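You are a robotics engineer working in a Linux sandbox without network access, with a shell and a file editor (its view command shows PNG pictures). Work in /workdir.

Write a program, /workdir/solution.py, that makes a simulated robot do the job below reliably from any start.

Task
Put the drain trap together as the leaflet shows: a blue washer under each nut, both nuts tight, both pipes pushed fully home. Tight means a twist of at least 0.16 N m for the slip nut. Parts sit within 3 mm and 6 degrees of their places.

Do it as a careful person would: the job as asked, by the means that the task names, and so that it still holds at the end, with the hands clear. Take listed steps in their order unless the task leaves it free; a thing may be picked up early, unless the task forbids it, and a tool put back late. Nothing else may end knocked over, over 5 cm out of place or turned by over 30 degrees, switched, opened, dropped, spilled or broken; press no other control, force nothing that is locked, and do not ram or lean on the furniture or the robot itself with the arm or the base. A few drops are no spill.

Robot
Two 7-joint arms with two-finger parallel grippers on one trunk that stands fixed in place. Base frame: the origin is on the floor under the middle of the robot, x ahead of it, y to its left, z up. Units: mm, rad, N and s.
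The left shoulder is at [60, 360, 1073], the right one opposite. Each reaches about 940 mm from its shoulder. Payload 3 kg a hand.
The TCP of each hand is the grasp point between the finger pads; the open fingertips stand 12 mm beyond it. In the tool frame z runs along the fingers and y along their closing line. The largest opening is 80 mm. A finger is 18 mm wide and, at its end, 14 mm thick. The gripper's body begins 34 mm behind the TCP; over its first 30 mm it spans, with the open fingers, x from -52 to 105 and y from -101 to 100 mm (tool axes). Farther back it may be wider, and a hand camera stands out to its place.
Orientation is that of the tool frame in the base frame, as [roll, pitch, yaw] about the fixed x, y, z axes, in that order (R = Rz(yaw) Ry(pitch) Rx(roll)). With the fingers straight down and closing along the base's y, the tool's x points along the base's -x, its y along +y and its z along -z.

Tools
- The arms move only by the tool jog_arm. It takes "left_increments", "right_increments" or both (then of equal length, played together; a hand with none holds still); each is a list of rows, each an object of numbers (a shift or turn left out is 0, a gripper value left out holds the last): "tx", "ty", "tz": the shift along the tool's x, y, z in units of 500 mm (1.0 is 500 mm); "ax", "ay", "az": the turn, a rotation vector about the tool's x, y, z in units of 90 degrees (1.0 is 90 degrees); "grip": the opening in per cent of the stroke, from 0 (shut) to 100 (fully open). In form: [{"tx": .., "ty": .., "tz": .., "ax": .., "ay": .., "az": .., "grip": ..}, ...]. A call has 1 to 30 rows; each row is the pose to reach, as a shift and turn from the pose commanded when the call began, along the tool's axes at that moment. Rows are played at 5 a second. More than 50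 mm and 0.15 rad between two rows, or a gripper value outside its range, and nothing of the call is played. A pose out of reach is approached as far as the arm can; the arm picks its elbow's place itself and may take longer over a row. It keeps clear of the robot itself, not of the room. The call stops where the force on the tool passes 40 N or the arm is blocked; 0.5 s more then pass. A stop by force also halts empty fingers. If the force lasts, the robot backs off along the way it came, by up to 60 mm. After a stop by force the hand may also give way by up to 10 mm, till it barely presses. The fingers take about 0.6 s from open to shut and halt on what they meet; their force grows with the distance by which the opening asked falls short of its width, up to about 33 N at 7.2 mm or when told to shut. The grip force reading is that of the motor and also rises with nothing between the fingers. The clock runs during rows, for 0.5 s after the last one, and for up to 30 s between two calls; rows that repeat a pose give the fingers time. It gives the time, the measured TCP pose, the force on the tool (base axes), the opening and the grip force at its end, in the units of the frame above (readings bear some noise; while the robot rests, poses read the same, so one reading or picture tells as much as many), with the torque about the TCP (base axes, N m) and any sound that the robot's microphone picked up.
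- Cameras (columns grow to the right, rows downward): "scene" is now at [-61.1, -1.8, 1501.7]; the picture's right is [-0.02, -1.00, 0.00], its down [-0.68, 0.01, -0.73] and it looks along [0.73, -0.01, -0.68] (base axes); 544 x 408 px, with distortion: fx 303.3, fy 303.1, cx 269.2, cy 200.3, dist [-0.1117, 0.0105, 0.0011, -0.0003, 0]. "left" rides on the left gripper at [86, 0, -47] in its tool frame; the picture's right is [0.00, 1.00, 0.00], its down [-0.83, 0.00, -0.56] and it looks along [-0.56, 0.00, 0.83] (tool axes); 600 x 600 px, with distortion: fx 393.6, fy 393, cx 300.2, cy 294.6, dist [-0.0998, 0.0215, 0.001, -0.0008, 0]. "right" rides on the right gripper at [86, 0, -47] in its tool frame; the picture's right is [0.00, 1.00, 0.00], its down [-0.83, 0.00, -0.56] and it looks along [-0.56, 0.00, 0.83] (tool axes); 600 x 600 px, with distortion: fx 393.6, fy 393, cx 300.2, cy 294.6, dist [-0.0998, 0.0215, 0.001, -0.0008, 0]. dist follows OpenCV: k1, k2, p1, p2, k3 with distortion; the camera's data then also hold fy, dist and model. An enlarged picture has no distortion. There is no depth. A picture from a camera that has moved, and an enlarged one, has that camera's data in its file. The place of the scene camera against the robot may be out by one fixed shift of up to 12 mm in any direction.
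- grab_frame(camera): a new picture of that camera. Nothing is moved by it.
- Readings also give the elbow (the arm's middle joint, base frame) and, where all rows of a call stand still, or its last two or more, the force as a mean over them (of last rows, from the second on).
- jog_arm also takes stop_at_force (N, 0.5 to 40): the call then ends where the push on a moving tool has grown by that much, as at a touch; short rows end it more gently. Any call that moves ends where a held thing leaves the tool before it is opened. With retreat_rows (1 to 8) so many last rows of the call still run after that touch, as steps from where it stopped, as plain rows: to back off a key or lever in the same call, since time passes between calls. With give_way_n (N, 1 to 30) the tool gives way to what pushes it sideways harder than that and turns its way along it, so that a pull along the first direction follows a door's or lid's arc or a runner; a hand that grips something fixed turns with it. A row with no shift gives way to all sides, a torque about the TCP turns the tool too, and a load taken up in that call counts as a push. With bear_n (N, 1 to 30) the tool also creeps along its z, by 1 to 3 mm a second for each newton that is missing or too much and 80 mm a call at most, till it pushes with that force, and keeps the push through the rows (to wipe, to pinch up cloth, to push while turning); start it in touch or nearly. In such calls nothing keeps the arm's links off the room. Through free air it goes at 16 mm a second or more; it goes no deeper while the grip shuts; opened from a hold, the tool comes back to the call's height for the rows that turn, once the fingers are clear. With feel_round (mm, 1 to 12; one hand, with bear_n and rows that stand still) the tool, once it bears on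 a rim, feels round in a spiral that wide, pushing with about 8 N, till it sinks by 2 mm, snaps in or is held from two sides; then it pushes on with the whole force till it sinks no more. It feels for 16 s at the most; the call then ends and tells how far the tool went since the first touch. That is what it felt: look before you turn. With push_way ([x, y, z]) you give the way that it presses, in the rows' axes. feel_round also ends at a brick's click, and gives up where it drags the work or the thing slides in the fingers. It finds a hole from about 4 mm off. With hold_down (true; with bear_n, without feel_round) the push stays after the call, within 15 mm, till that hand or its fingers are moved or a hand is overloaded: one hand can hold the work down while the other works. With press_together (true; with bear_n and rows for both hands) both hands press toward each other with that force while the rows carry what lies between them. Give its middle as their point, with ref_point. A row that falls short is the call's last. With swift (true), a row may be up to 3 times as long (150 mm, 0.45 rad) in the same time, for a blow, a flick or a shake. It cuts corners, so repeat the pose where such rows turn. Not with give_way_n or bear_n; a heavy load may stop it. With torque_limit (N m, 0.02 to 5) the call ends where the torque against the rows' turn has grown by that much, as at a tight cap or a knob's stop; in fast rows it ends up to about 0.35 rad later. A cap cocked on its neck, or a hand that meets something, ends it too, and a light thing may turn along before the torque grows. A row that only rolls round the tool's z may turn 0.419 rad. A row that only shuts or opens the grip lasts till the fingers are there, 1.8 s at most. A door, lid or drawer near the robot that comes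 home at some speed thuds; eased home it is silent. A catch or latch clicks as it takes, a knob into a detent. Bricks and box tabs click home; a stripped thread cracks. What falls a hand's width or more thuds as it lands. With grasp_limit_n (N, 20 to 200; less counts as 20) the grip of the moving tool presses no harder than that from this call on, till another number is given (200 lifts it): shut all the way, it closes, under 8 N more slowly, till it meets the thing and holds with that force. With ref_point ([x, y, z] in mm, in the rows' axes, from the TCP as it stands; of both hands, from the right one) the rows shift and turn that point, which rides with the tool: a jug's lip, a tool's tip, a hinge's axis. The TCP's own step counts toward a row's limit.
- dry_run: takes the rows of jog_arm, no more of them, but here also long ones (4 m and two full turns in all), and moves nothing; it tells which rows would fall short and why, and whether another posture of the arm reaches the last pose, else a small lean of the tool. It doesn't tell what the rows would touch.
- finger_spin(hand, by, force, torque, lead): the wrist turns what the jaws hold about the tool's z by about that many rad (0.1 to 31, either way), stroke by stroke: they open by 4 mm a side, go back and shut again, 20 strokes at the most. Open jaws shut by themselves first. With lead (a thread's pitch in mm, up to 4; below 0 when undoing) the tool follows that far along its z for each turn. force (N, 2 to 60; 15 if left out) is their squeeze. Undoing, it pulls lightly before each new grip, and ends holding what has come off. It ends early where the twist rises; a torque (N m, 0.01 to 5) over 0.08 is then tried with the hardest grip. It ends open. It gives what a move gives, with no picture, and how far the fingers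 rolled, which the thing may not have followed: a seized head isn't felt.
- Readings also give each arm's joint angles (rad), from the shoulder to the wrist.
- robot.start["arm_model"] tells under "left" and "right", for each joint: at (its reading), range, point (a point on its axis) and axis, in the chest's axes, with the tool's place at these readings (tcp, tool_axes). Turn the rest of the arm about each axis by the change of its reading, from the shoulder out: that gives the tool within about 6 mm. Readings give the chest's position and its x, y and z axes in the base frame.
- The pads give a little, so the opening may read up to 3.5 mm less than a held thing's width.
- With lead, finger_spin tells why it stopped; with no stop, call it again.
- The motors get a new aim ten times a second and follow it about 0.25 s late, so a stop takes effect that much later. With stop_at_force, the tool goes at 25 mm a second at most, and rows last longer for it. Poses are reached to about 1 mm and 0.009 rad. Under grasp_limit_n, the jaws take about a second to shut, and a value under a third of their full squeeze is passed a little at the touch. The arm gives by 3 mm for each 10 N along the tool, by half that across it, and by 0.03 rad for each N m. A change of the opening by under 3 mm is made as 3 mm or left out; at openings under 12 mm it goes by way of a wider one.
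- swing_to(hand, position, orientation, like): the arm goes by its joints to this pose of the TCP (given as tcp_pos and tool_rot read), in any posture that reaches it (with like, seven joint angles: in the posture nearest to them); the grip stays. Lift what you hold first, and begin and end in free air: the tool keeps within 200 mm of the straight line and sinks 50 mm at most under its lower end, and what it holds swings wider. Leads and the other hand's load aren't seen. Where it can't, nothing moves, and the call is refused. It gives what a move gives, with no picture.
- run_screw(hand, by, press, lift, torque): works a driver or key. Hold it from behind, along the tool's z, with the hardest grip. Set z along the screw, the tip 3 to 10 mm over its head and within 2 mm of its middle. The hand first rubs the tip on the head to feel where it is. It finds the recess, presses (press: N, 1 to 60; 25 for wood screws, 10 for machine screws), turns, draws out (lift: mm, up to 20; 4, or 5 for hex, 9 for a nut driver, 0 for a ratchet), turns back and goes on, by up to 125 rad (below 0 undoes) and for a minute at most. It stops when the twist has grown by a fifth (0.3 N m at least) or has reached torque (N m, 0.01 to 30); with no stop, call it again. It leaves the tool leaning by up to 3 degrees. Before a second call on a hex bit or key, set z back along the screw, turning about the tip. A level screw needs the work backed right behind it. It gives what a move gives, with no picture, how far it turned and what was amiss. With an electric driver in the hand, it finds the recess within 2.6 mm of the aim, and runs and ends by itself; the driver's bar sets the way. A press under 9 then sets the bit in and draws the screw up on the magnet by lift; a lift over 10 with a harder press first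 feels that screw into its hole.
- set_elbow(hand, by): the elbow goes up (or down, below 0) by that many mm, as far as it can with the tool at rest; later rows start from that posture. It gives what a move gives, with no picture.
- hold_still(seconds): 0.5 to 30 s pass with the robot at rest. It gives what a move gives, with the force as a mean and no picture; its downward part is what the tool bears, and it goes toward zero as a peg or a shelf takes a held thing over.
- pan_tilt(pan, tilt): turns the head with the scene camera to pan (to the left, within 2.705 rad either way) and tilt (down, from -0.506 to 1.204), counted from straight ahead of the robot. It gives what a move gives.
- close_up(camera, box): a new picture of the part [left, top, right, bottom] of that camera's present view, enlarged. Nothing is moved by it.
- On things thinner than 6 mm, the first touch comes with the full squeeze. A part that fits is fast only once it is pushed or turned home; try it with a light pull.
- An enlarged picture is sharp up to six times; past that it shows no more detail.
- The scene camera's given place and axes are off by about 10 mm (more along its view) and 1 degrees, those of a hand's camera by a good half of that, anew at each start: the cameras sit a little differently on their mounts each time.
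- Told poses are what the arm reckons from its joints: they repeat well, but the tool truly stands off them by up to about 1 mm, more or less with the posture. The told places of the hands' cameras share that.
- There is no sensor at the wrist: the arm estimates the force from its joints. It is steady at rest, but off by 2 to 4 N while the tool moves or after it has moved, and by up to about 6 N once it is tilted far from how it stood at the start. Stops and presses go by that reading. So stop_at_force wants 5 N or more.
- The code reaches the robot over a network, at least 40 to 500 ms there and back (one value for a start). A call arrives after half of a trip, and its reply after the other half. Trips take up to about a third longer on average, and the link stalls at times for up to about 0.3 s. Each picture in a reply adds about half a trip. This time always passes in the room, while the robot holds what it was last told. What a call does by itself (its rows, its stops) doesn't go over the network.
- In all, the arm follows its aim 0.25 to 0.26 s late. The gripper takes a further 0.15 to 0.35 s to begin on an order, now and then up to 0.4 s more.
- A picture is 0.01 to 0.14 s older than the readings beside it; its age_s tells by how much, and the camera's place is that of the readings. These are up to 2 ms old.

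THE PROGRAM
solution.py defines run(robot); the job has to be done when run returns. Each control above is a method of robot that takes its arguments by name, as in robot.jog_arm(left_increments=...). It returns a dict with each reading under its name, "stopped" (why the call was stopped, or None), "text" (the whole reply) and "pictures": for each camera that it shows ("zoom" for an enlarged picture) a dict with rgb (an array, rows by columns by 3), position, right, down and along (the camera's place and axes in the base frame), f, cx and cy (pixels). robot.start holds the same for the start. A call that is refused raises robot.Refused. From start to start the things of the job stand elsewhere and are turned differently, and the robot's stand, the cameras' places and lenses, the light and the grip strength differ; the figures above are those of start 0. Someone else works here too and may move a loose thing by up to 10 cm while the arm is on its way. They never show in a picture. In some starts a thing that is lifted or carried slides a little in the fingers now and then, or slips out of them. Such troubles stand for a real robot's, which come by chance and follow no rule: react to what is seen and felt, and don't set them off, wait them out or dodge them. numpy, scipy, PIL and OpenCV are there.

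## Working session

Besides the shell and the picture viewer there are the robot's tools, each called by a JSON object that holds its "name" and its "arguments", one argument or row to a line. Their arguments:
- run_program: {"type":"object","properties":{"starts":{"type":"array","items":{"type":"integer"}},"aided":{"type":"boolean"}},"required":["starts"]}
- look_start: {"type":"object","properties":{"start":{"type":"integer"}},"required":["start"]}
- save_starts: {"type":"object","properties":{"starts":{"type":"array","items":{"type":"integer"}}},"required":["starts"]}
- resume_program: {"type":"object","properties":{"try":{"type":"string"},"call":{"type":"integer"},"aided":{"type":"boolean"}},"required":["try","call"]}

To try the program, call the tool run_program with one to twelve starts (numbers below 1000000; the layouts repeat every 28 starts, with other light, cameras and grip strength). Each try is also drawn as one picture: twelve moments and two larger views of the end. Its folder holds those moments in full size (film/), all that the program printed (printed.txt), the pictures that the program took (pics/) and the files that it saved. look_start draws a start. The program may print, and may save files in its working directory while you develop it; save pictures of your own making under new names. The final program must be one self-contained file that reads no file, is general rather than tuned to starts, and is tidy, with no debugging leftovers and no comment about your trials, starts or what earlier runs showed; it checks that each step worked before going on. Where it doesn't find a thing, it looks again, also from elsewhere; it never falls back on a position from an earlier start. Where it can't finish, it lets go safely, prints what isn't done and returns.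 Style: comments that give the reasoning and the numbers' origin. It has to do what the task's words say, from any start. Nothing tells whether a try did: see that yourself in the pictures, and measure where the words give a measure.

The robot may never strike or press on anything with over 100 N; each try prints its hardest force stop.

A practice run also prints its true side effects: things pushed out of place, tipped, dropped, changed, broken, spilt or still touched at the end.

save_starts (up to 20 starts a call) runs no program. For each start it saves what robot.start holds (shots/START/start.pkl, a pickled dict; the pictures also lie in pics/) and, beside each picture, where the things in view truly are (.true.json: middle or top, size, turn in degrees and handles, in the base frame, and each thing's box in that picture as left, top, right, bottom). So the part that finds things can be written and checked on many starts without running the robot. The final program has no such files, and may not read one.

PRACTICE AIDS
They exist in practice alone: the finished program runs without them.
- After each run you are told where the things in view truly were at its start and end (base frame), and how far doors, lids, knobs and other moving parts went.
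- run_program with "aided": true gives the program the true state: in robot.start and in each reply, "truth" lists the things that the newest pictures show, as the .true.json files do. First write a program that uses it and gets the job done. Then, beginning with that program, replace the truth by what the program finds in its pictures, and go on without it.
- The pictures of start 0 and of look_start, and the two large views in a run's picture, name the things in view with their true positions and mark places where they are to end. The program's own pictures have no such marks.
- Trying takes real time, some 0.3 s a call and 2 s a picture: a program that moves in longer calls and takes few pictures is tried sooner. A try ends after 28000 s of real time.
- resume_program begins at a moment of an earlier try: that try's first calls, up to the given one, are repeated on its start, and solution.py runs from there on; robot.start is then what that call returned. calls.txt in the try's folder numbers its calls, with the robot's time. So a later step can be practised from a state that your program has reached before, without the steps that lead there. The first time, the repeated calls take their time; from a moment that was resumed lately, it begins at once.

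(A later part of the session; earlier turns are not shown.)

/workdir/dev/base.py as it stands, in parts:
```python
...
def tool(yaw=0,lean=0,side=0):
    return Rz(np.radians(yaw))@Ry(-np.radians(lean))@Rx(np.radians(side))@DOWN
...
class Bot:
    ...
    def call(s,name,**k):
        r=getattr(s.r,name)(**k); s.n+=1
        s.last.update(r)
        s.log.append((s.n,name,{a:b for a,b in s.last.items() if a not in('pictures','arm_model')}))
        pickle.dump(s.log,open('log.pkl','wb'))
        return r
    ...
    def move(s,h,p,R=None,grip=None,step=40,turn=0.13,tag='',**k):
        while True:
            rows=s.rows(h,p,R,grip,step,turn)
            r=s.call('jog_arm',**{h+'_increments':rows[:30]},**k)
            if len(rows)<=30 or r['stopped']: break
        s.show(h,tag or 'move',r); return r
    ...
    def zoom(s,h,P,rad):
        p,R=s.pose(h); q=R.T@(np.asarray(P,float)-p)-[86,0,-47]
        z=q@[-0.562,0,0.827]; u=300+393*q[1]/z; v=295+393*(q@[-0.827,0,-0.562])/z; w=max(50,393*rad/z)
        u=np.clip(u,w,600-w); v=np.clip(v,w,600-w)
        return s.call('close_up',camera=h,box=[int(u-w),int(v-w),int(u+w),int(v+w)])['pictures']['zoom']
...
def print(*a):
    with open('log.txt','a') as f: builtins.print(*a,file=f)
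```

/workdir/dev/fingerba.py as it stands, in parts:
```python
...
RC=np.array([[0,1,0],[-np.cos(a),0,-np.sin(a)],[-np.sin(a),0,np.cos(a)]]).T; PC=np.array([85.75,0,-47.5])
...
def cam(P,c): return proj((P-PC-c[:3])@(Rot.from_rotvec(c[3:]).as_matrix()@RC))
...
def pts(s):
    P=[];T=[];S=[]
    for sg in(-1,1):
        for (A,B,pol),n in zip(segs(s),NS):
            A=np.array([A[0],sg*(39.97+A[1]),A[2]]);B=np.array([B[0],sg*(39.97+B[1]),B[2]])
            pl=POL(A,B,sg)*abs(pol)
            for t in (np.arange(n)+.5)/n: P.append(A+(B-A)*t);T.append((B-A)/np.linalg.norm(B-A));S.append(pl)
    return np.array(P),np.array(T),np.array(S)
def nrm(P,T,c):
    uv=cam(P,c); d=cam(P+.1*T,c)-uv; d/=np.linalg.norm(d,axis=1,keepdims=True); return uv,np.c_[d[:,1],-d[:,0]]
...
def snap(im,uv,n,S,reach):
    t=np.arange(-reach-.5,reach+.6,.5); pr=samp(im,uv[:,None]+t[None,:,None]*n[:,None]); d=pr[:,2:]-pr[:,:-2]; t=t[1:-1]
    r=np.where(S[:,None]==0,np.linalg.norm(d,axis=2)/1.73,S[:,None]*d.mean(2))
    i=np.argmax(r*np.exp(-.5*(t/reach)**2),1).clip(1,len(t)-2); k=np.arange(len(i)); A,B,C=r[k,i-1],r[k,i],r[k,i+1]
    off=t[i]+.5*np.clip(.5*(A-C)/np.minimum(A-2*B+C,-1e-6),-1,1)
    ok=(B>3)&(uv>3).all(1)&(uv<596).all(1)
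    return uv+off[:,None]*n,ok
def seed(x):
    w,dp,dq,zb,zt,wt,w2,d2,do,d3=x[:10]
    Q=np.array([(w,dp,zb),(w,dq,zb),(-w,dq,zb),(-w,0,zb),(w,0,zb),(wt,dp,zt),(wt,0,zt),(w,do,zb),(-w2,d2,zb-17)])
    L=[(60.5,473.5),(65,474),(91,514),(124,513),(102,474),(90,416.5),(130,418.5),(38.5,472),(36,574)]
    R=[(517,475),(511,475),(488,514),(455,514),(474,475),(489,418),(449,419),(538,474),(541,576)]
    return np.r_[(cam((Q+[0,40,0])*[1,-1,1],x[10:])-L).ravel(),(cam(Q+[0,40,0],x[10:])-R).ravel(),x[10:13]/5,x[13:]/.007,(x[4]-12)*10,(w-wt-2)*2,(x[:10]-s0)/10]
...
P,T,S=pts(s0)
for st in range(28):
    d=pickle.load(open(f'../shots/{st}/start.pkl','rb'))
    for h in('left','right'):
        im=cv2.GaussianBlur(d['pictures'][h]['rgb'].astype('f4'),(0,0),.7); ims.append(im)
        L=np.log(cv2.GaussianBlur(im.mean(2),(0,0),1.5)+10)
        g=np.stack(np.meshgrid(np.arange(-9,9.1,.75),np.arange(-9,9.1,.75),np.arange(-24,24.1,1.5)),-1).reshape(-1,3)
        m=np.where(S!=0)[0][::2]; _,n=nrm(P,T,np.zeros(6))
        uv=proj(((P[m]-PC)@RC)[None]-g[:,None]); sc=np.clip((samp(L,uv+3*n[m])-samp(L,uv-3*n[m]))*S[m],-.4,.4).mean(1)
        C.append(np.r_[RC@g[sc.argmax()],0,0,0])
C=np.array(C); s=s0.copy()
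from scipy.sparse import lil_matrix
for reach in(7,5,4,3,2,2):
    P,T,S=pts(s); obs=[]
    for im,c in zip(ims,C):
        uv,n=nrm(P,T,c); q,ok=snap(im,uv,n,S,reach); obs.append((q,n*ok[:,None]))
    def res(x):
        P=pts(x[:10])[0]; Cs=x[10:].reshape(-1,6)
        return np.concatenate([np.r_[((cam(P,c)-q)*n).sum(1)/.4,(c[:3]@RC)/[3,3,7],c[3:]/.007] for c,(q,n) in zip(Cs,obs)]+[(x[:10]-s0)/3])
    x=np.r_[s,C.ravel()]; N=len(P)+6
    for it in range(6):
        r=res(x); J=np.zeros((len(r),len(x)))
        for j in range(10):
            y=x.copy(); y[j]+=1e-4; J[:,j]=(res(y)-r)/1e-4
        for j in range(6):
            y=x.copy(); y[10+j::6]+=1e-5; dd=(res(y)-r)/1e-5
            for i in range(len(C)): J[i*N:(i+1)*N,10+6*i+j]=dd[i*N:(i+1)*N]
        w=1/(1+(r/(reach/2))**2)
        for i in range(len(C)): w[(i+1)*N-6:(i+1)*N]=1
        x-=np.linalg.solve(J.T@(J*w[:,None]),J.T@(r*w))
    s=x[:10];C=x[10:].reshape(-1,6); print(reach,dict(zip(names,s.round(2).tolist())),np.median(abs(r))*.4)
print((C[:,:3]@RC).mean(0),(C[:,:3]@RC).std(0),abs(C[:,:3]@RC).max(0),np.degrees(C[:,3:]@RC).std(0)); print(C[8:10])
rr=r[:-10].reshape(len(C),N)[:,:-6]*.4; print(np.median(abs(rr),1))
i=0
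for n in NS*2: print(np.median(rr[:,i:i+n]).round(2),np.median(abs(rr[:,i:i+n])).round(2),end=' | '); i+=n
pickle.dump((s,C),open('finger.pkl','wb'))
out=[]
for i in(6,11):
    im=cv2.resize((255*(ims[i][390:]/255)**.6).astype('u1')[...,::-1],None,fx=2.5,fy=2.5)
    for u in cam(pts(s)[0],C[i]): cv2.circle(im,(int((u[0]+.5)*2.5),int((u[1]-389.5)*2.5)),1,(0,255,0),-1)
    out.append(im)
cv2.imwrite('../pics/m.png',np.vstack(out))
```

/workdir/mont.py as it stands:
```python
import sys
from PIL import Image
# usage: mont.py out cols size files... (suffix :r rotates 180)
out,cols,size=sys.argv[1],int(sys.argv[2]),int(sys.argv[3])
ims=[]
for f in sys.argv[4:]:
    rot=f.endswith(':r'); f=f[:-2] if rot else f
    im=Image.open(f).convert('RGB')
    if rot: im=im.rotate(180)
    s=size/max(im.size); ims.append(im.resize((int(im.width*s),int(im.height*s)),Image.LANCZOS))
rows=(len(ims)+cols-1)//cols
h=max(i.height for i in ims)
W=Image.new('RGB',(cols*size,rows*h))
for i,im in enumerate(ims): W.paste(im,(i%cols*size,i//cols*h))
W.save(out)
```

```bash
cd /workdir/dev; python3 - <<'E'
s=open('fingerba.py').read()
head=s[:s.index("names=")]
mid=s[s.index("_pc={}"):s.index("def seed")]
body='''
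s_old,C=pickle.load(open('finger.pkl','rb'))
w,dp,dq,zb,zt,wt,w2,d2,do,d3=s_old
S0=[((w,dp,zb+1),(w,dp,zt-3),1),((w-1,dq,zb),(-w+2,dq,zb),-1),((-w+1.3,dq-1,zb),(-w+1.3,1.5,zb),-1),((wt,dp-1,zt),(wt,1.5,zt),1),
    ((-w+2,0.4,zb),(-3,0.4,zb),-1),((-w,dq+.5,zb-1),(-w2,d2,zb-17),0),((w,do,zb+1),(w,do,zt-3),0),((w,dq-.7,zb),(w,1.5,zb),0)]
NS=[14,12,7,8,4,20,10,5]
s0=np.array([np.r_[A,B] for A,B,_ in S0]).ravel(); K=len(s0)
def segs(s): return [(v[:3],v[3:],p[2]) for v,p in zip(s.reshape(-1,6),S0)]
'''
tail='''
ims=[]
for st in range(28):
    d=pickle.load(open(f'../shots/{st}/start.pkl','rb'))
    for h in('left','right'): ims.append(cv2.GaussianBlur(d['pictures'][h]['rgb'].astype('f4'),(0,0),.7))
# ring centres: blue washers and red washer with true places
import json
def ring(c,r,z): t=np.linspace(0,2*np.pi,48,endpoint=False); return np.c_[c[0]+r*np.cos(t),c[1]+r*np.sin(t),z+0*t]
marks=[]
for st in range(28):
    d=pickle.load(open(f'../shots/{st}/start.pkl','rb'))
    for h in('left','right'):
        pic=d['pictures'][h]; Rc=np.c_[pic['right'],pic['down'],pic['along']]; Rt=Rc@RC.T
        m=d['arm_model'][h]; pt=np.array(m['tcp'])+d['chest position']
        im=ims[len(marks)]; B=im[...,2]-im[...,0]; out=[]
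        for t in json.load(open(f'../shots/{st}/pics/000_{h}.true.json'))['things']:
            if t['name']!='slip washer': continue
            Pt=(ring(t['centre'],21.3,770)-pt)@Rt; uv=cam(Pt,C[len(marks)])
            if uv.min()<15 or uv.max()>585: continue
            c=uv.mean(0); ys,xs=np.nonzero(B>0); k=np.hypot(xs-c[0],ys-c[1])<45
            if k.sum()<60: continue
            q=np.c_[xs[k],ys[k]].astype('f4'); e=cv2.fitEllipse(q); e2=cv2.fitEllipse(uv.astype('f4'))
            ang=np.histogram(np.arctan2(*(q-e[0]).T),12,(-np.pi,np.pi))[0]
            if ang.min()>0 and abs(np.sort(e[1])-np.sort(e2[1])).max()<3: out.append((Pt,np.array(e[0])-(np.array(e2[0])-c)))
        marks.append(out)
print('marks',sum(map(len,marks)))
# the same camera at other openings fixes the scale
extra=[(cv2.GaussianBlur(cv2.imread(f)[...,::-1].astype('f4'),(0,0),.7),o) for f,o in(('../runs/006_start4/pics/003_left.png',59.9),('../runs/005_start4/pics/036_left.png',0.))]
def opened(P,o): return P-np.sign(P[:,1:2])*[0,(79.93-o)/2,0]
s=s0.copy()
for reach in(6,4,3,2,2):
    P,T,S=pts(s); obs=[]; eo=[]
    for im,c in zip(ims,C):
        uv,n=nrm(P,T,c); q,ok=snap(im,uv,n,S,reach); obs.append((q,n*ok[:,None]))
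    for im,o in extra:
        uv,n=nrm(opened(P,o),T,C[8]); q,ok=snap(im,uv,n,S,reach+1); eo.append((q,n*ok[:,None],o))
    def mk(c,m):
        r=np.zeros(4)
        for i,(Pt,u) in enumerate(m): r[2*i:2*i+2]=(cam(Pt,c).mean(0)-u)/.9
        return r
    def res(x):
        P=pts(x[:K])[0]; Cs=x[K:].reshape(-1,6); dd=(x[:K]-s0).reshape(-1,3)
        return np.concatenate([np.r_[((cam(P,c)-q)*n).sum(1)/.5,mk(c,m),(c[:3]@RC)/[3.5,3.5,7],c[3:]/.006] for c,(q,n),m in zip(Cs,obs,marks)]+[((cam(opened(P,o),Cs[8])-q)*n).sum(1)/.5 for q,n,o in eo]+[(dd-dd.mean(0)).ravel()/1,dd.mean(0)/5])
    x=np.r_[s,C.ravel()]; N=len(P)+10
    for it in range(5):
        r=res(x); J=np.zeros((len(r),len(x)))
        for j in range(K):
            y=x.copy(); y[j]+=1e-4; J[:,j]=(res(y)-r)/1e-4
        for j in range(6):
            y=x.copy(); y[K+j::6]+=1e-5; dd=(res(y)-r)/1e-5
            for i in range(len(C)): J[i*N:(i+1)*N,K+6*i+j]=dd[i*N:(i+1)*N]
            J[len(C)*N:,K+48+j]=dd[len(C)*N:]
        w=1/(1+(r/(reach/2))**2); w[-K-3:]=1
        for i in range(len(C)): w[(i+1)*N-10:(i+1)*N]=1
        x-=np.linalg.solve(J.T@(J*w[:,None]),J.T@(r*w))
    s=x[:K];C=x[K:].reshape(-1,6); print(reach,np.median(abs(r))*.5)
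print(s.reshape(-1,6))
print((C[:,:3]@RC).mean(0),(C[:,:3]@RC).std(0),abs(C[:,:3]@RC).max(0),np.degrees(C[:,3:]@RC).mean(0),np.degrees(C[:,3:]@RC).std(0)); print(C[8:10])
R_=r[:len(C)*N].reshape(len(C),N); rr=R_[:,:-10]*.5; print(np.percentile(abs(rr),75,axis=1)); m=R_[:,-10:-6]; print('marks rms',np.sqrt((m[m!=0]**2).mean()), 'extra',np.median(abs(r[len(C)*N:-K-3]))*.5)
i=0
for n in NS*2: print(np.median(rr[:,i:i+n]).round(2),np.median(abs(rr[:,i:i+n])).round(2),end=' | '); i+=n
pickle.dump((s,C),open('finger2.pkl','wb'))
'''
open('fingerba2.py','w').write(head+body+mid+tail)
E
time python3 fingerba2.py
```

```text
marks 70
6 0.12615930604081504
4 0.1155468580803749
3 0.11021334387144986
2 0.11038719466334501
2 0.11026705546249396
[[  8.89   9.31  -4.07   8.64   9.38   9.43]
 [  7.46   7.94  -5.43  -8.58   8.1   -5.27]
 [ -9.09   7.47  -4.91  -8.9    0.54  -4.81]
 [  6.89   8.33  11.71   6.44   0.49  11.87]
 [ -9.16   0.2   -5.05  -8.59  -0.04  -4.57]
 [ -9.17   8.61  -6.48 -10.63  17.69 -21.98]
 [  8.77  14.3   -4.18   8.6   14.25   9.35]
 [  8.66   7.76  -4.88   8.68   0.52  -4.86]]
[ 0.41 -0.27  0.21] [3.64 3.13 6.9 ] [ 8.58  8.21 13.71] [ 0.02 -0.02 -0.08] [0.31 0.31 0.34]
[[-10.27  -0.62   7.89   0.    -0.01   0.  ]
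 [ -1.14  -0.87  -0.54   0.01  -0.    -0.  ]]
[0.21 0.22 0.2  0.31 0.24 0.33 0.31 0.27 0.29 0.23 0.2  0.25 0.25 0.3  0.19 0.27 0.29 0.19 0.24 0.28 0.26 0.31 0.27 0.27 0.16 0.27 0.19 0.28 0.19 0.29 0.21 0.23 0.22 0.27 0.28 0.31 0.24 0.2  0.25
 0.25 0.21 0.24 0.23 0.28 0.29 0.2  0.24 0.23 0.21 0.21 0.22 0.19 0.2  0.23 0.24 0.31]
marks rms 0.4358035468599226 extra 0.03409958698308009
0.0 0.13 | 0.01 0.09 | 0.0 0.1 | 0.02 0.16 | -0.02 0.14 | 0.0 0.07 | 0.04 0.27 | -0.03 0.12 | 0.01 0.11 | 0.01 0.1 | 0.01 0.11 | -0.01 0.16 | -0.04 0.14 | 0.0 0.06 | 0.03 0.21 | 0.0 0.0 | 
real	0m10.567s
user	0m13.474s
sys	0m0.288s
```

```bash
cd /workdir/dev; cat > p1_core.py <<'E'
import cv2
import numpy as np
from scipy.spatial.transform import Rotation

# ---------------------------------------------------------------------------
# Poses: 4 x 4 matrices, in mm
# ---------------------------------------------------------------------------

X, Y, Z = np.eye(3)
HANDS = ("left", "right")


def unit(v):
    return v / np.maximum(np.linalg.norm(v, axis=-1, keepdims=True), 1e-9)


def rotation(vector):
    return cv2.Rodrigues(np.array(vector, float))[0]


def about(axis, degrees):
    return rotation(np.asarray(axis) * np.radians(degrees))


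def rotation_vector(matrix):
    return Rotation.from_matrix(matrix[:3, :3]).as_rotvec()


def angle(a, b):
    """Degrees between two unit vectors."""
    return np.degrees(np.arccos(np.clip(a @ b, -1, 1)))


def bringing(a, b):
    """The smallest rotation that takes the unit vector a to b."""
    axis = np.cross(a, b)
    if np.linalg.norm(axis) < 1e-9:
        axis = np.cross(a, [0.6, 0.8, 0])
    return about(unit(axis), angle(a, b))


def pose(position=(0, 0, 0), axes=np.eye(3)):
    matrix = np.eye(4)
    matrix[:3, :3], matrix[:3, 3] = axes, position
    return matrix


def inverse(frame):
    return pose(-frame[:3, 3] @ frame[:3, :3], frame[:3, :3].T)


def carry(frame, points):
    """Points given in a frame, expressed in that frame's parent."""
    return np.asarray(points, float) @ frame[:3, :3].T + frame[:3, 3]


def shifted(frame, shift):
    return pose(frame[:3, 3] + shift, frame[:3, :3])


def turned(frame, turn, pivot):
    return pose(pivot + turn @ (frame[:3, 3] - pivot), turn @ frame[:3, :3])


def between(a, b, share):
    turn = rotation(share * rotation_vector(inverse(a) @ b))
    return pose(a[:3, 3] + share * (b[:3, 3] - a[:3, 3]), a[:3, :3] @ turn)


def gap(a, b):
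    """How far two poses are apart: mm and degrees."""
    return (np.linalg.norm(a[:3, 3] - b[:3, 3]),
            np.degrees(np.linalg.norm(rotation_vector(inverse(a) @ b))))


def spokes(count):
    t = (np.arange(count) + 0.5) * 2 * np.pi / count
    return np.c_[np.cos(t), np.sin(t), 0 * t]


def grid(*ranges):
    return np.stack(np.meshgrid(*ranges, indexing="ij"), -1).reshape(-1, len(ranges)).astype(float)


def span(half, step):
    return np.arange(-round(half / step), round(half / step) + 1) * float(step)


# ---------------------------------------------------------------------------
# Pictures, and fitting edge models to them
# ---------------------------------------------------------------------------

# Colour mixes in which an edge is looked for. Wood is poor in blue, so white
# plastic stands out best in the blue channel alone.
LIGHT, WHITE, BLUE, RED = [0.33, 0.34, 0.33], [0, 0, 1], [-0.7, 0, 0.7], [0.7, -1, 0]
ANY = [0, 0, 0]  # any change of colour, where the background is unknown


class View:
    """One picture with its camera's pose and lens."""

    def __init__(self, picture, frame):
        self.rgb = cv2.GaussianBlur(picture["rgb"].astype(np.float32), (0, 0), 0.7)
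        self.frame = frame
        self.focal = np.array([picture["f"], picture.get("fy", picture["f"])])
        self.centre = np.array([picture["cx"], picture["cy"]])
        self.dist = np.array(picture.get("dist", np.zeros(5)), float)
        self.hidden = np.zeros(self.rgb.shape[:2], np.uint8)

    @property
    def eye(self):
        return self.frame[:3, 3]

    def project(self, points):
        q = (points - self.eye) @ self.frame[:3, :3]
        depth = np.maximum(q[..., 2], 1.0)
        x, y = np.clip(q[..., 0] / depth, -3, 3), np.clip(q[..., 1] / depth, -3, 3)
        k1, k2, p1, p2, k3 = self.dist
        r = x * x + y * y
        k = 1 + r * (k1 + r * (k2 + r * k3))
        return np.stack([x * k + 2 * p1 * x * y + p2 * (r + 2 * x * x),
                         y * k + 2 * p2 * x * y + p1 * (r + 2 * y * y)], -1) * self.focal + self.centre

    def rays(self, pixels):
        flat = (np.asarray(pixels, float).reshape(-1, 1, 2) - self.centre) / self.focal
        flat = cv2.undistortPoints(flat, np.eye(3), self.dist)[:, 0]
        return unit(np.c_[flat, np.ones(len(flat))]) @ self.frame[:3, :3].T

    def sample(self, pixels, image=None):
        pixels = pixels.astype(np.float32)
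        return cv2.remap(self.rgb if image is None else image, pixels[..., 0], pixels[..., 1],
                         cv2.INTER_LINEAR, borderMode=cv2.BORDER_REPLICATE)

    def shows(self, pixels):
        size = np.array(self.hidden.shape[::-1])
        at = np.clip(np.round(pixels), 0, size - 1).astype(int)
        inside = ((pixels > 3) & (pixels < size - 4)).all(-1)
        return inside & (self.hidden[at[..., 1], at[..., 0]] == 0)

    def hide(self, corners):
        """Leave what lies behind a convex body out of later fits."""
        hull = cv2.convexHull(np.round(self.project(corners)).astype(np.int32))
        cv2.fillConvexPoly(self.hidden, hull, 1)
        cv2.polylines(self.hidden, [hull], True, 1, 5)


def edge(points, tangents, rising, mix):
    """Edge samples as rows of: point, tangent, the way in which the mix rises, the mix."""
    return np.stack(np.broadcast_arrays(points, tangents, rising, np.array(mix, float)), 1)


def drawn(view, frame, edges):
    """Where edge samples fall in a picture, and their normals there."""
    at, along, up = (view.project(carry(frame, edges[:, 0] + 0.1 * d))
                     for d in (0, edges[:, 1], edges[:, 2]))
    normal = unit((along - at)[:, ::-1] * [1, -1])
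    return at, normal * np.where(((up - at) * normal).sum(1) < 0, -1, 1)[:, None]


def steepness(change, mix):
    mixed = (change * mix).sum(-1)
    return np.where(mix.any(-1), mixed, np.linalg.norm(change, axis=-1) / 1.73)


def snap(view, at, normal, mix, reach):
    """The offset (px) of the best edge along each normal, and whether there is one."""
    t = np.arange(-reach - 1, reach + 1.1, 0.5)
    profile = view.sample(at[:, None] + t[:, None] * normal[:, None])
    slope, t = steepness(profile[:, 2:] - profile[:, :-2], mix[:, None]), t[2:-2]
    before, peak, after = slope[:, :-2], slope[:, 1:-1], slope[:, 2:]
    merit = np.sqrt(np.maximum(peak, 0)) * (peak >= before) * (peak >= after)
    best = np.arange(len(at)), np.argmax(merit * np.exp(-0.5 * (t / reach) ** 2), 1)
    a, b, c = before[best], peak[best], after[best]
    offset = t[best[1]] + np.clip(0.25 * (a - c) / np.minimum(a - 2 * b + c, -1e-6), -0.5, 0.5)
    return offset, merit[best] ** 2 > 2.5  # grey levels a pixel: above the smoothed grain


def fit(views, model, frame, loose, reaches=(6, 4, 2.5, 1.5), pivot=(0, 0, 0)):
    """Refine a pose so that the model's edges lie on those of the pictures.

    model(eye) gives the edges seen from a point of its own frame. loose is how
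    far the first pose may be out: mm along and degrees about its three axes.
    Returns the pose and the share of the visible samples that lie on an edge.
    """
    scale = np.r_[loose[:3], np.radians(loose[3:])]

    def moved(x):
        x = x * scale
        return frame @ shifted(turned(np.eye(4), rotation(x[3:]), np.array(pivot)), x[:3])

    def misses(x):
        there = moved(x)
        return np.concatenate([((view.project(carry(there, points)) - found) * normal).sum(1)
                               for view, points, found, normal in matches])

    x = np.zeros(6)
    for reach in reaches:
        now, matches, visible = moved(x), [], 0
        for view in views:
            edges = model(carry(inverse(now), view.eye))
            at, normal = drawn(view, now, edges)
            seen = view.shows(at)
            if seen.sum() < max(10, 0.3 * len(at)):
                continue
            offset, good = snap(view, at, normal, edges[:, 3], reach)
            good &= seen
            visible += seen.sum()
            matches.append((view, edges[good, 0], (at + offset[:, None] * normal)[good], normal[good]))
        if sum(len(match[1]) for match in matches) < 10:
            return frame, 0.0
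        for _ in range(3):
            miss = misses(x)
            slopes = np.stack([(misses(x + 1e-3 * e) - miss) / 1e-3 for e in np.eye(6)], 1)
            # Cauchy weights drop wrong matches; a match counts as good to a pixel.
            weighted = slopes / (1 + (3 * miss / reach) ** 2)[:, None]
            x = x - np.linalg.solve(weighted.T @ slopes + np.eye(6), weighted.T @ miss + x)
    return moved(x), (abs(misses(x)) < 0.8).sum() / visible


def search(view, model, frames, shifts, width=2.0):
    """Coarse match: the best of some poses, each tried with every shift (base axes)."""
    smooth = cv2.GaussianBlur(view.rgb, (0, 0), width / 2)
    best, most = frames[0], -np.inf
    for frame in frames:
        edges = model(carry(inverse(frame), view.eye))[::2]
        step = width * drawn(view, frame, edges)[1]
        at = view.project(carry(frame, edges[:, 0]) + shifts[:, None])
        change = view.sample(at + step, smooth) - view.sample(at - step, smooth)
        # The cap keeps a few harsh edges from outvoting many fair ones.
        scores = (np.tanh(steepness(change, edges[:, 3]) / 20) * view.shows(at)).mean(1)
        if scores.max() > most:
            best, most = shifted(frame, shifts[scores.argmax()]), scores.max()
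    return best


# ---------------------------------------------------------------------------
# The hand as its own camera sees it
# ---------------------------------------------------------------------------

# Straight edges of a finger, measured from hand pictures: from, to (tool x,
# distance out from the pad's face, tool z), samples, and for the borders of the
# black pad the way in which the picture gets lighter.
FINGER_EDGES = [
    ((8.89, 9.31, -4.07), (8.64, 9.38, 9.43), 14, (0, 1, 0)),
    ((7.46, 7.94, -5.43), (-8.58, 8.10, -5.27), 12, (0, 1, 0)),
    ((-9.09, 7.47, -4.91), (-8.90, 0.54, -4.81), 7, (-1, 0, 0)),
    ((6.89, 8.33, 11.71), (6.44, 0.49, 11.87), 8, (0, 0, 1)),
    ((-9.17, 8.61, -6.48), (-10.63, 17.69, -21.98), 20, None),
    ((8.77, 14.30, -4.18), (8.60, 14.25, 9.35), 10, None),
    ((8.66, 7.76, -4.88), (8.68, 0.52, -4.86), 5, None),
]


def finger_edges(opening):
    rows = []
    for mirror in ([1, 1, 1], [1, -1, 1]):
        for a, b, count, lighter in FINGER_EDGES:
            a, b = (np.array([a, b]) + Y * opening / 2) * mirror
            points = a + (b - a) * ((np.arange(count) + 0.5) / count)[:, None]
            rows.append(edge(points, unit(b - a), np.multiply(lighter or Y, mirror),
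                             LIGHT if lighter else ANY))
    return np.concatenate(rows)


def told_frame(picture):
    axes = np.c_[picture["right"], picture["down"], picture["along"]]
    return pose(picture["position"], Rotation.from_matrix(axes).as_matrix())


def find_mount(pictures, told, opening):
    """The camera's true pose in the tool frame, from where it sees the fingers."""
    views = [View(picture, told) for picture in pictures]
    edges = finger_edges(opening)
    # In the mean of the pictures the fingers stay sharp while the background fades.
    mean = View(dict(pictures[0], rgb=np.mean([p["rgb"] for p in pictures], 0)), told)
    # The mount is out by some 4 mm across the view and 7 mm along it; cover over three times that.
    shifts = grid(span(13, 1), span(13, 1), span(26, 2)) @ told[:3, :3].T
    first = search(mean, lambda eye: edges, [pose()], shifts, 3.0)
    seen, share = fit(views, lambda eye: edges, first, [5, 5, 5, 0.8, 0.8, 0.8])
    return inverse(seen) @ told, share


def hide_fingers(view, tool, opening):
    pad = grid([-9, 9], [0, 14.5], [-5.5, 12])
    shank = np.r_[grid([-9, 9], [8, 16], [-5]), grid([-11, 11], [17, 27], [-22, -34])]
    for mirror in ([1, 1, 1], [1, -1, 1]):
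        for piece in (pad, shank):
            view.hide(carry(tool, (piece + Y * opening / 2) * mirror))
    view.hide(carry(tool, grid([-20, 20], span(100, 20), [-34, -50])))


E
cat > util.py <<'E'
import json,pickle,glob,os
np.set_printoptions(precision=2,suppress=True,linewidth=200)
_a=np.arcsin(0.562)
TOLD=pose([85.75,0,-47.5],np.array([[0,1,0],[-np.cos(_a),0,-np.sin(_a)],[-np.sin(_a),0,np.cos(_a)]]).T)
def load(f):
    p=json.load(open(f[:-4]+'.json')); p['rgb']=cv2.imread(f)[...,::-1].copy(); return p
def overlay(view,items,size=480,pad=1.25,crop=True):
    pts=[]
    for frame,model in items:
        e=model(carry(inverse(frame),view.eye)); at,n=drawn(view,frame,e); off,good=snap(view,at,n,e[:,3],1.5)
        pts.append(np.c_[at,good&(abs(off)<.8),view.shows(at)])
    pts=np.concatenate(pts) if pts else np.zeros((0,4)); H=view.rgb.shape[0]
    if crop:
        q=pts[:,:2].clip(0,H); c=(q.min(0)+q.max(0))/2; w=max(20,(q.max(0)-q.min(0)).max()*pad)
    else: c=np.array([H/2,H/2]); w=H
    s=size/w; M=np.array([[-s,0,size/2+s*c[0]],[0,-s,size/2+s*c[1]]])
    im=cv2.warpAffine(view.rgb[...,::-1].clip(0,255).astype('u1'),M,(size,size),flags=cv2.INTER_CUBIC)
    for u,v,g,sh in pts:
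        if not sh: continue
        x,y=M@[u,v,1]; cv2.circle(im,(int(round(x)),int(round(y))),1,(0,255,0) if g else (255,0,255),-1)
    return im
def sheet(ims,cols,f='/workdir/pics/m.png'):
    ims=list(ims)
    while len(ims)%cols: ims.append(0*ims[0])
    cv2.imwrite(f,np.vstack([np.hstack(ims[i:i+cols]) for i in range(0,len(ims),cols)]))
E
cat > e5.py <<'E'
def run(robot):
    b=Bot(robot); h='left'
    b.move('right',[480,-400,1100])
    for P,rad,views in (([779,346,835],65,[(0,0,220),(0,35,220)]),([779,346,862],30,[(0,35,220),(0,0,200)]),([793,160,900],35,[(-10,0,170),(-10,25,200)]),([793,70,870],35,[(-20,0,200),(-20,25,200)]),([631,297,768],36,[(0,-20,200),(0,10,200)]),([602,62,765],30,[(-20,-10,200),(-20,20,200)]),([668,225,770],30,[(0,-20,200),(0,10,200)]),([813,-85,830],80,[(-20,25,330),(0,45,330)])):
        for yaw,lean,d in views:
            p,R=b.pose(h); b.move(h,[p[0]-20,p[1],max(p[2],960)])
            R=tool(yaw,lean); q=np.asarray(P)-R@(np.array([86,0,-47])+d*np.array([-0.562,0,0.827]))
            b.move(h,[q[0],q[1],max(q[2],960)],R); b.view(h,P,R,d); b.call('hold_still',seconds=0.5); b.zoom(h,P,rad); print('ZOOM',b.n,P)
E
cat base.py e5.py > ../solution.py
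```

```text
(no output)
```

{"name": "run_program", "arguments": {
  "starts": [4],
  "aided": true
}}

```text
start 4: the program ran to its end; ended at 80 s after 81 calls; force stops 0; side effects: none; picture: runs/010_start4/film.png
truly, at the start (base frame, mm): slip washer middle [668.0, 225.0, 770.0], turned -90.0 degrees; slip washer middle [668.0, 5.0, 770.0], turned -90.0 degrees; flanged tailpiece middle [779.0, 346.0, 812.0], turned 169.0 degrees; outlet elbow middle [813.0, -85.0, 815.0], turned -90.0 degrees; flange washer middle [602.0, 62.0, 764.0], turned 162.0 degrees; slip nut middle [631.0, 297.0, 768.0], turned 105.0 degrees; slip nut middle [735.0, -14.0, 768.0], turned -89.0 degrees
truly, at the end (base frame, mm): slip washer middle [668.0, 225.0, 770.0], turned -90.0 degrees; slip washer middle [668.0, 5.0, 770.0], turned -90.0 degrees; flanged tailpiece middle [779.0, 346.0, 812.0], turned 169.0 degrees; outlet elbow middle [813.0, -85.0, 815.0], turned -90.0 degrees; flange washer middle [602.0, 62.0, 764.0], turned 162.0 degrees; slip nut middle [631.0, 297.0, 768.0], turned 105.0 degrees; slip nut middle [735.0, -14.0, 768.0], turned -89.0 degrees; trap board middle [743.0, 115.0, 789.0], turned -90.0 degrees; trap bend middle [793.0, 115.0, 832.0], turned -90.0 degrees
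```

```bash
cd /workdir; grep ZOOM runs/010_start4/log.txt | tr '\n' ' '; P=runs/010_start4/pics; python3 mont.py pics/m.png 6 300 $(ls $P/*zoom.png | sed 's/$/:r/')
```

```text
ZOOM 6 [779, 346, 835] ZOOM 11 [779, 346, 835] ZOOM 16 [779, 346, 862] ZOOM 21 [779, 346, 862] ZOOM 26 [793, 160, 900] ZOOM 31 [793, 160, 900] ZOOM 36 [793, 70, 870] ZOOM 41 [793, 70, 870] ZOOM 46 [631, 297, 768] ZOOM 51 [631, 297, 768] ZOOM 56 [602, 62, 765] ZOOM 61 [602, 62, 765] ZOOM 66 [668, 225, 770] ZOOM 71 [668, 225, 770] ZOOM 76 [813, -85, 830] ZOOM 81 [813, -85, 830] 
```

View /workdir/pics/m.png

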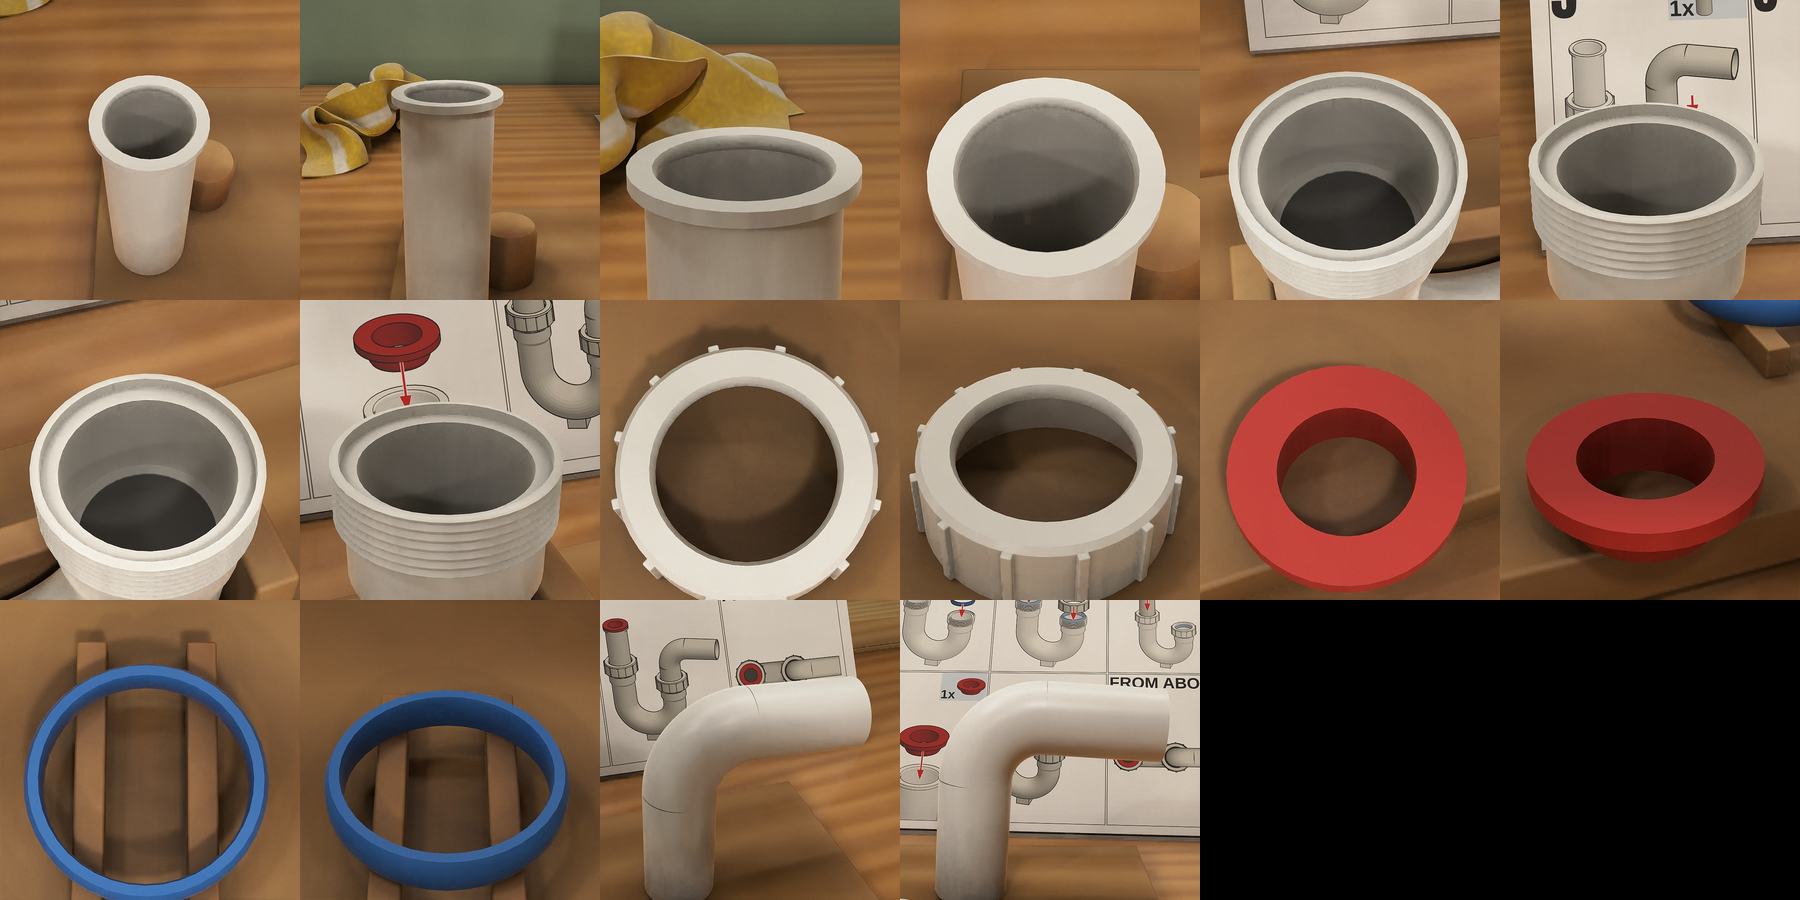

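```bash
cd /workdir/dev; cat > dims.py <<'E'
exec(open('p1_core.py').read()); exec(open('util.py').read())
from scipy.optimize import least_squares
D='../runs/010_start4/pics/'
mount,sh=find_mount([load(D+'000_left.png'),load('../runs/005_start4/pics/023_left.png'),load('../runs/005_start4/pics/013_left.png')],TOLD,79.93)
fix=inverse(TOLD)@mount; print(mount[:3,3]-TOLD[:3,3],np.degrees(rotation_vector(fix)),sh)
def V(n): p=load(D+f'{n:03d}_zoom.png'); return View(p,told_frame(p)@fix)
def circ(eye,r,z,lo,hi,sg,mix):
    a=np.radians(np.linspace(lo,hi,40))+np.arctan2(eye[1],eye[0]); d=np.c_[np.cos(a),np.sin(a),0*a]
    return edge(r*d+z*Z,np.cross(Z,d),sg*d,mix)
def side(eye,r,z0,z1):
    a0=np.arctan2(eye[1],eye[0]); da=np.arccos(r/np.hypot(*eye[:2])); o=[]
    for a in(a0+da,a0-da):
        d=np.array([np.cos(a),np.sin(a),0]); o.append(edge(r*d+np.linspace(z0,z1,15)[:,None]*Z,Z,-d,WHITE))
    return np.concatenate(o)
ims=[]
def go(name,ns,C,d0,mk,tilt=0.003,R0=np.eye(3)):
    vs=[V(n) for n in ns]; K=len(d0); keys=list(d0); x0=np.r_[list(d0.values()),np.zeros(3*len(vs)+3)]; x=x0.copy()
    fr=lambda x,i:pose(np.array(C)+x[K+3*i:K+3*i+3],rotation(x[-3:])@R0)
    M=lambda x:(lambda eye:np.concatenate(mk(eye,**dict(zip(keys,x[:K])))))
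    for i,v in enumerate(vs):
        f=search(v,M(x),[fr(x,i)],grid(span(3,.2),span(3,.2),[0])@v.frame[:3,:3].T,4); x[K+3*i:K+3*i+3]=f[:3,3]-C
    for reach in(10,8,5,3,2):
        ob=[]
        for i,v in enumerate(vs):
            eye=carry(inverse(fr(x,i)),v.eye); e=M(x)(eye); at,n=drawn(v,fr(x,i),e); off,g=snap(v,at,n,e[:,3],reach); ob.append((eye,at+off[:,None]*n,n*(g&v.shows(at))[:,None]))
        def res(y):
            r=np.concatenate([((v.project(carry(fr(y,i),M(y)(eye)[:,0]))-q)*n).sum(1) for i,(v,(eye,q,n)) in enumerate(zip(vs,ob))])
            return np.r_[np.sign(r)*np.sqrt(np.log1p((r/(reach/4))**2))*reach/4,(y-x0)[:K]/5,y[K:-3]/.5,y[-3:]/tilt]
        x=least_squares(res,x).x
    print(name,dict(zip(keys,x[:K].round(2).tolist())),x[K:-3],np.degrees(x[-3:]))
    for i,v in enumerate(vs[:2]): ims.append(overlay(v,[(fr(x,i),M(x))],300,1.1))
go('tail',[6,11,16,21],[779,346,758],dict(ro=22,ri=17,zf=105,rt=19,z0=0,rb=19),lambda e,ro,ri,zf,rt,z0,rb:[circ(e,ro,108,90,270,-1,WHITE),circ(e,ri,108,-180,180,1,LIGHT),circ(e,ro,zf,-80,80,1,ANY),side(e,rt,5,85),circ(e,rb,z0,-70,70,-1,WHITE)])
mouth=lambda e,ro,rr,ri,zi,rs,zs:[circ(e,ro,0,100,260,-1,ANY),circ(e,rr,0,110,250,1,LIGHT),circ(e,ri,zi,60,300,1,LIGHT),circ(e,rs,zs,130,230,1,LIGHT)[:40*int(e[2]>np.hypot(*e[:2]))]]
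go('high',[26,31],[793,160,906],dict(ro=25,rr=23.5,ri=19.6,zi=-3,rs=17,zs=-30),mouth)
go('low',[36,41],[793,70,876],dict(ro=25,rr=23.5,ri=19.6,zi=-3,rs=17,zs=-30),mouth)
go('nut',[46,51],[631,297,758],dict(ro=27.3,ri=20.5,rl=20,zl=16,rb=28.5,z0=0,rc=28.5,zc=18),lambda e,ro,ri,rl,zl,rb,z0,rc,zc:[circ(e,ro,19.5,-50,50,-1,LIGHT),circ(e,ri,19.5,-180,180,1,LIGHT),circ(e,rl,zl,120,240,1,LIGHT),circ(e,rb,z0,-60,60,-1,WHITE),circ(e,rc,zc,90,120,-1,WHITE),circ(e,rc,zc,-90,-120,-1,WHITE),circ(e,rc,zc,-40,40,-1,LIGHT)])
go('red',[56,61],[602,62,758],dict(ro=22,ri=12.7,zf=9,rs=16,z0=0),lambda e,ro,ri,zf,rs,z0:[circ(e,ro,13,90,270,-1,RED),circ(e,ri,13,-180,180,1,ANY),circ(e,ro,zf,-80,80,-1,RED),circ(e,ri,z0,150,210,1,RED),circ(e,rs,z0,-25,25,-1,RED)])
go('blue',[66,71],[668,225,766],dict(ro=23,rt=21.8,ri=20,rm=19.3,zm=3),lambda e,ro,rt,ri,rm,zm:[circ(e,ro,4,80,90,-1,BLUE),circ(e,ro,4,-80,-90,-1,BLUE),circ(e,rt,8,-40,40,-1,LIGHT),circ(e,ri,8,130,230,1,LIGHT),circ(e,rm,4,80,90,1,BLUE),circ(e,rm,4,-80,-90,1,BLUE),circ(e,ro,zm,-30,30,-1,BLUE)])
def elb(e,R,h,L,r):
    t=np.linspace(0,np.pi/2,14); c=np.r_[np.linspace(6,h,10)[:,None]*Z,np.c_[R-R*np.cos(t),0*t,h+R*np.sin(t)],np.linspace(R,L-3,8)[:,None]*X+(h+R)*Z]
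    T=np.r_[[Z]*10,np.c_[np.sin(t),0*t,np.cos(t)],[X]*8]; v=e-c; v-=(v*T).sum(1)[:,None]*T; d=np.linalg.norm(v,axis=1)[:,None]; o=[]
    for s in(1,-1):
        n=v/d*r/d+s*np.cross(T,v/d)*np.sqrt(1-(r/d)**2); o.append(edge(c+r*n,T,-n,ANY))
    o.append(circ(e,r,0,-70,70,-1,WHITE)); F=pose([L,0,h+R],about(Y,90)); q=circ(carry(inverse(F),e),r,0,-70,70,1,ANY); q[:,0]=carry(F,q[:,0]); q[:,1:3]=q[:,1:3]@F[:3,:3].T
    return o+[q]
go('elbow',[76,81],[813,-44,759],dict(R=40,h=57,L=95,r=19),elb,.03,about(Z,-90)@about(Y,3.3))
sheet(ims,5)
E
python3 dims.py
```

```text
[-10.22  -0.63   8.02] [-0.65 -0.19 -0.12] 0.9586374695863747Traceback (most recent call last):
  File "/workdir/dev/dims.py", line 32, in <module>
    go('tail',[6,11,16,21],[779,346,758],dict(ro=22,ri=17,zf=105,rt=19,z0=0,rb=19),lambda e,ro,ri,zf,rt,z0,rb:[circ(e,ro,108,90,270,-1,WHITE),circ(e,ri,108,-180,180,1,LIGHT),circ(e,ro,zf,-80,80,1,ANY),side(e,rt,5,85),circ(e,rb,z0,-70,70,-1,WHITE)])
    ~~^^^^^^^^^^^^^^^^^^^^^^^^^^^^^^^^^^^^^^^^^^^^^^^^^^^^^^^^^^^^^^^^^^^^^^^^^^^^^^^^^^^^^^^^^^^^^^^^^^^^^^^^^^^^^^^^^^^^^^^^^^^^^^^^^^^^^^^^^^^^^^^^^^^^^^^^^^^^^^^^^^^^^^^^^^^^^^^^^^^^^^^^^^^^^^^^^^^^^^^^^^^^^^^^^^^^^^^^^^^^^^^^^^^^^^^^^^^^^^^^^^
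  File "/workdir/dev/dims.py", line 17, in go
    vs=[V(n) for n in ns]; K=len(d0); keys=list(d0); x0=np.r_[list(d0.values()),np.zeros(3*len(vs)+3)]; x=x0.copy()
        ~^^^
  File "/workdir/dev/dims.py", line 6, in V
    def V(n): p=load(D+f'{n:03d}_zoom.png'); return View(p,told_frame(p)@fix)
                ~~~~^^^^^^^^^^^^^^^^^^^^^^^
  File "<string>", line 6, in load
FileNotFoundError: [Errno 2] No such file or directory: '../runs/010_start4/pics/006_zoom.json'
```

View /workdir/pics/m.png

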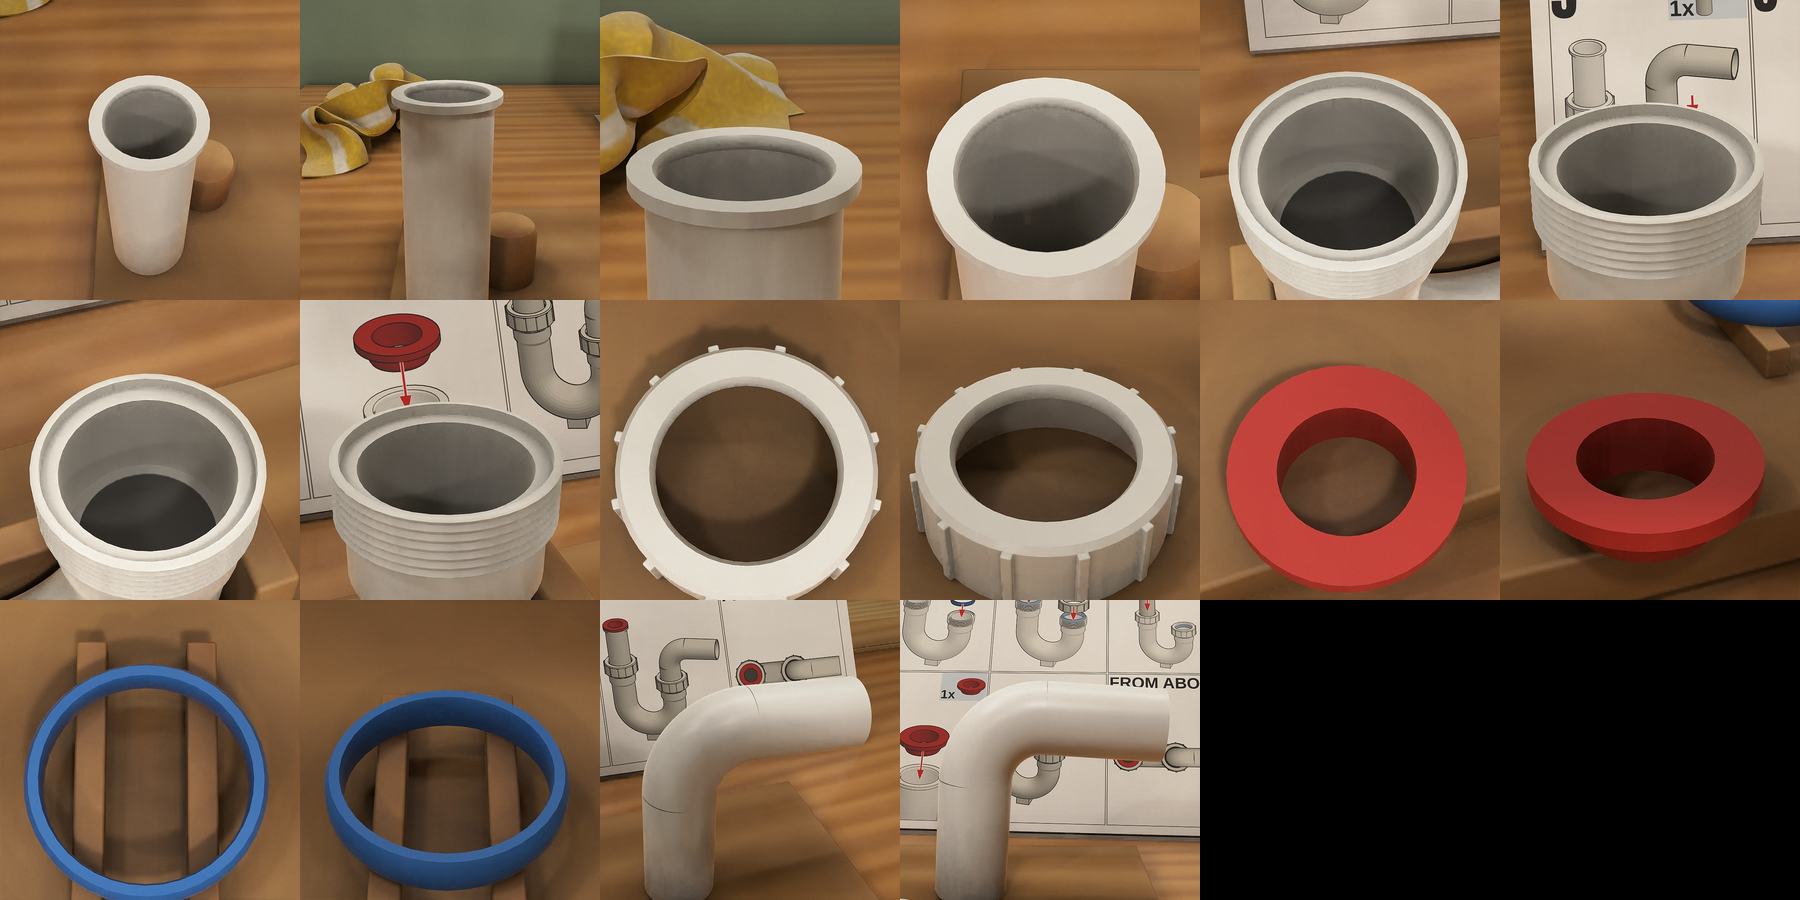

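```bash
cd /workdir/dev; ls ../runs/010_start4/pics | tr '\n' ' '; ls ../runs/010_start4; du -sh ../runs; df -h /workdir | tail -1
```

```text
000_left.json 000_left.png 000_right.json 000_right.png 000_scene.json 000_scene.png 007_zoom.json 007_zoom.png 013_zoom.json 013_zoom.png 019_zoom.json 019_zoom.png 024_zoom.json 024_zoom.png 030_zoom.json 030_zoom.png 036_zoom.json 036_zoom.png 042_zoom.json 042_zoom.png 048_zoom.json 048_zoom.png 054_zoom.json 054_zoom.png 060_zoom.json 060_zoom.png 066_zoom.json 066_zoom.png 071_zoom.json 071_zoom.png 077_zoom.json 077_zoom.png 083_zoom.json 083_zoom.png 089_zoom.json 089_zoom.png 095_zoom.json 095_zoom.png calls.txt
film
film.png
log.pkl
log.txt
pics
printed.txt
solution.py
59M	../runs
/dev/vda        252G  1.6G   80G   2% /
```

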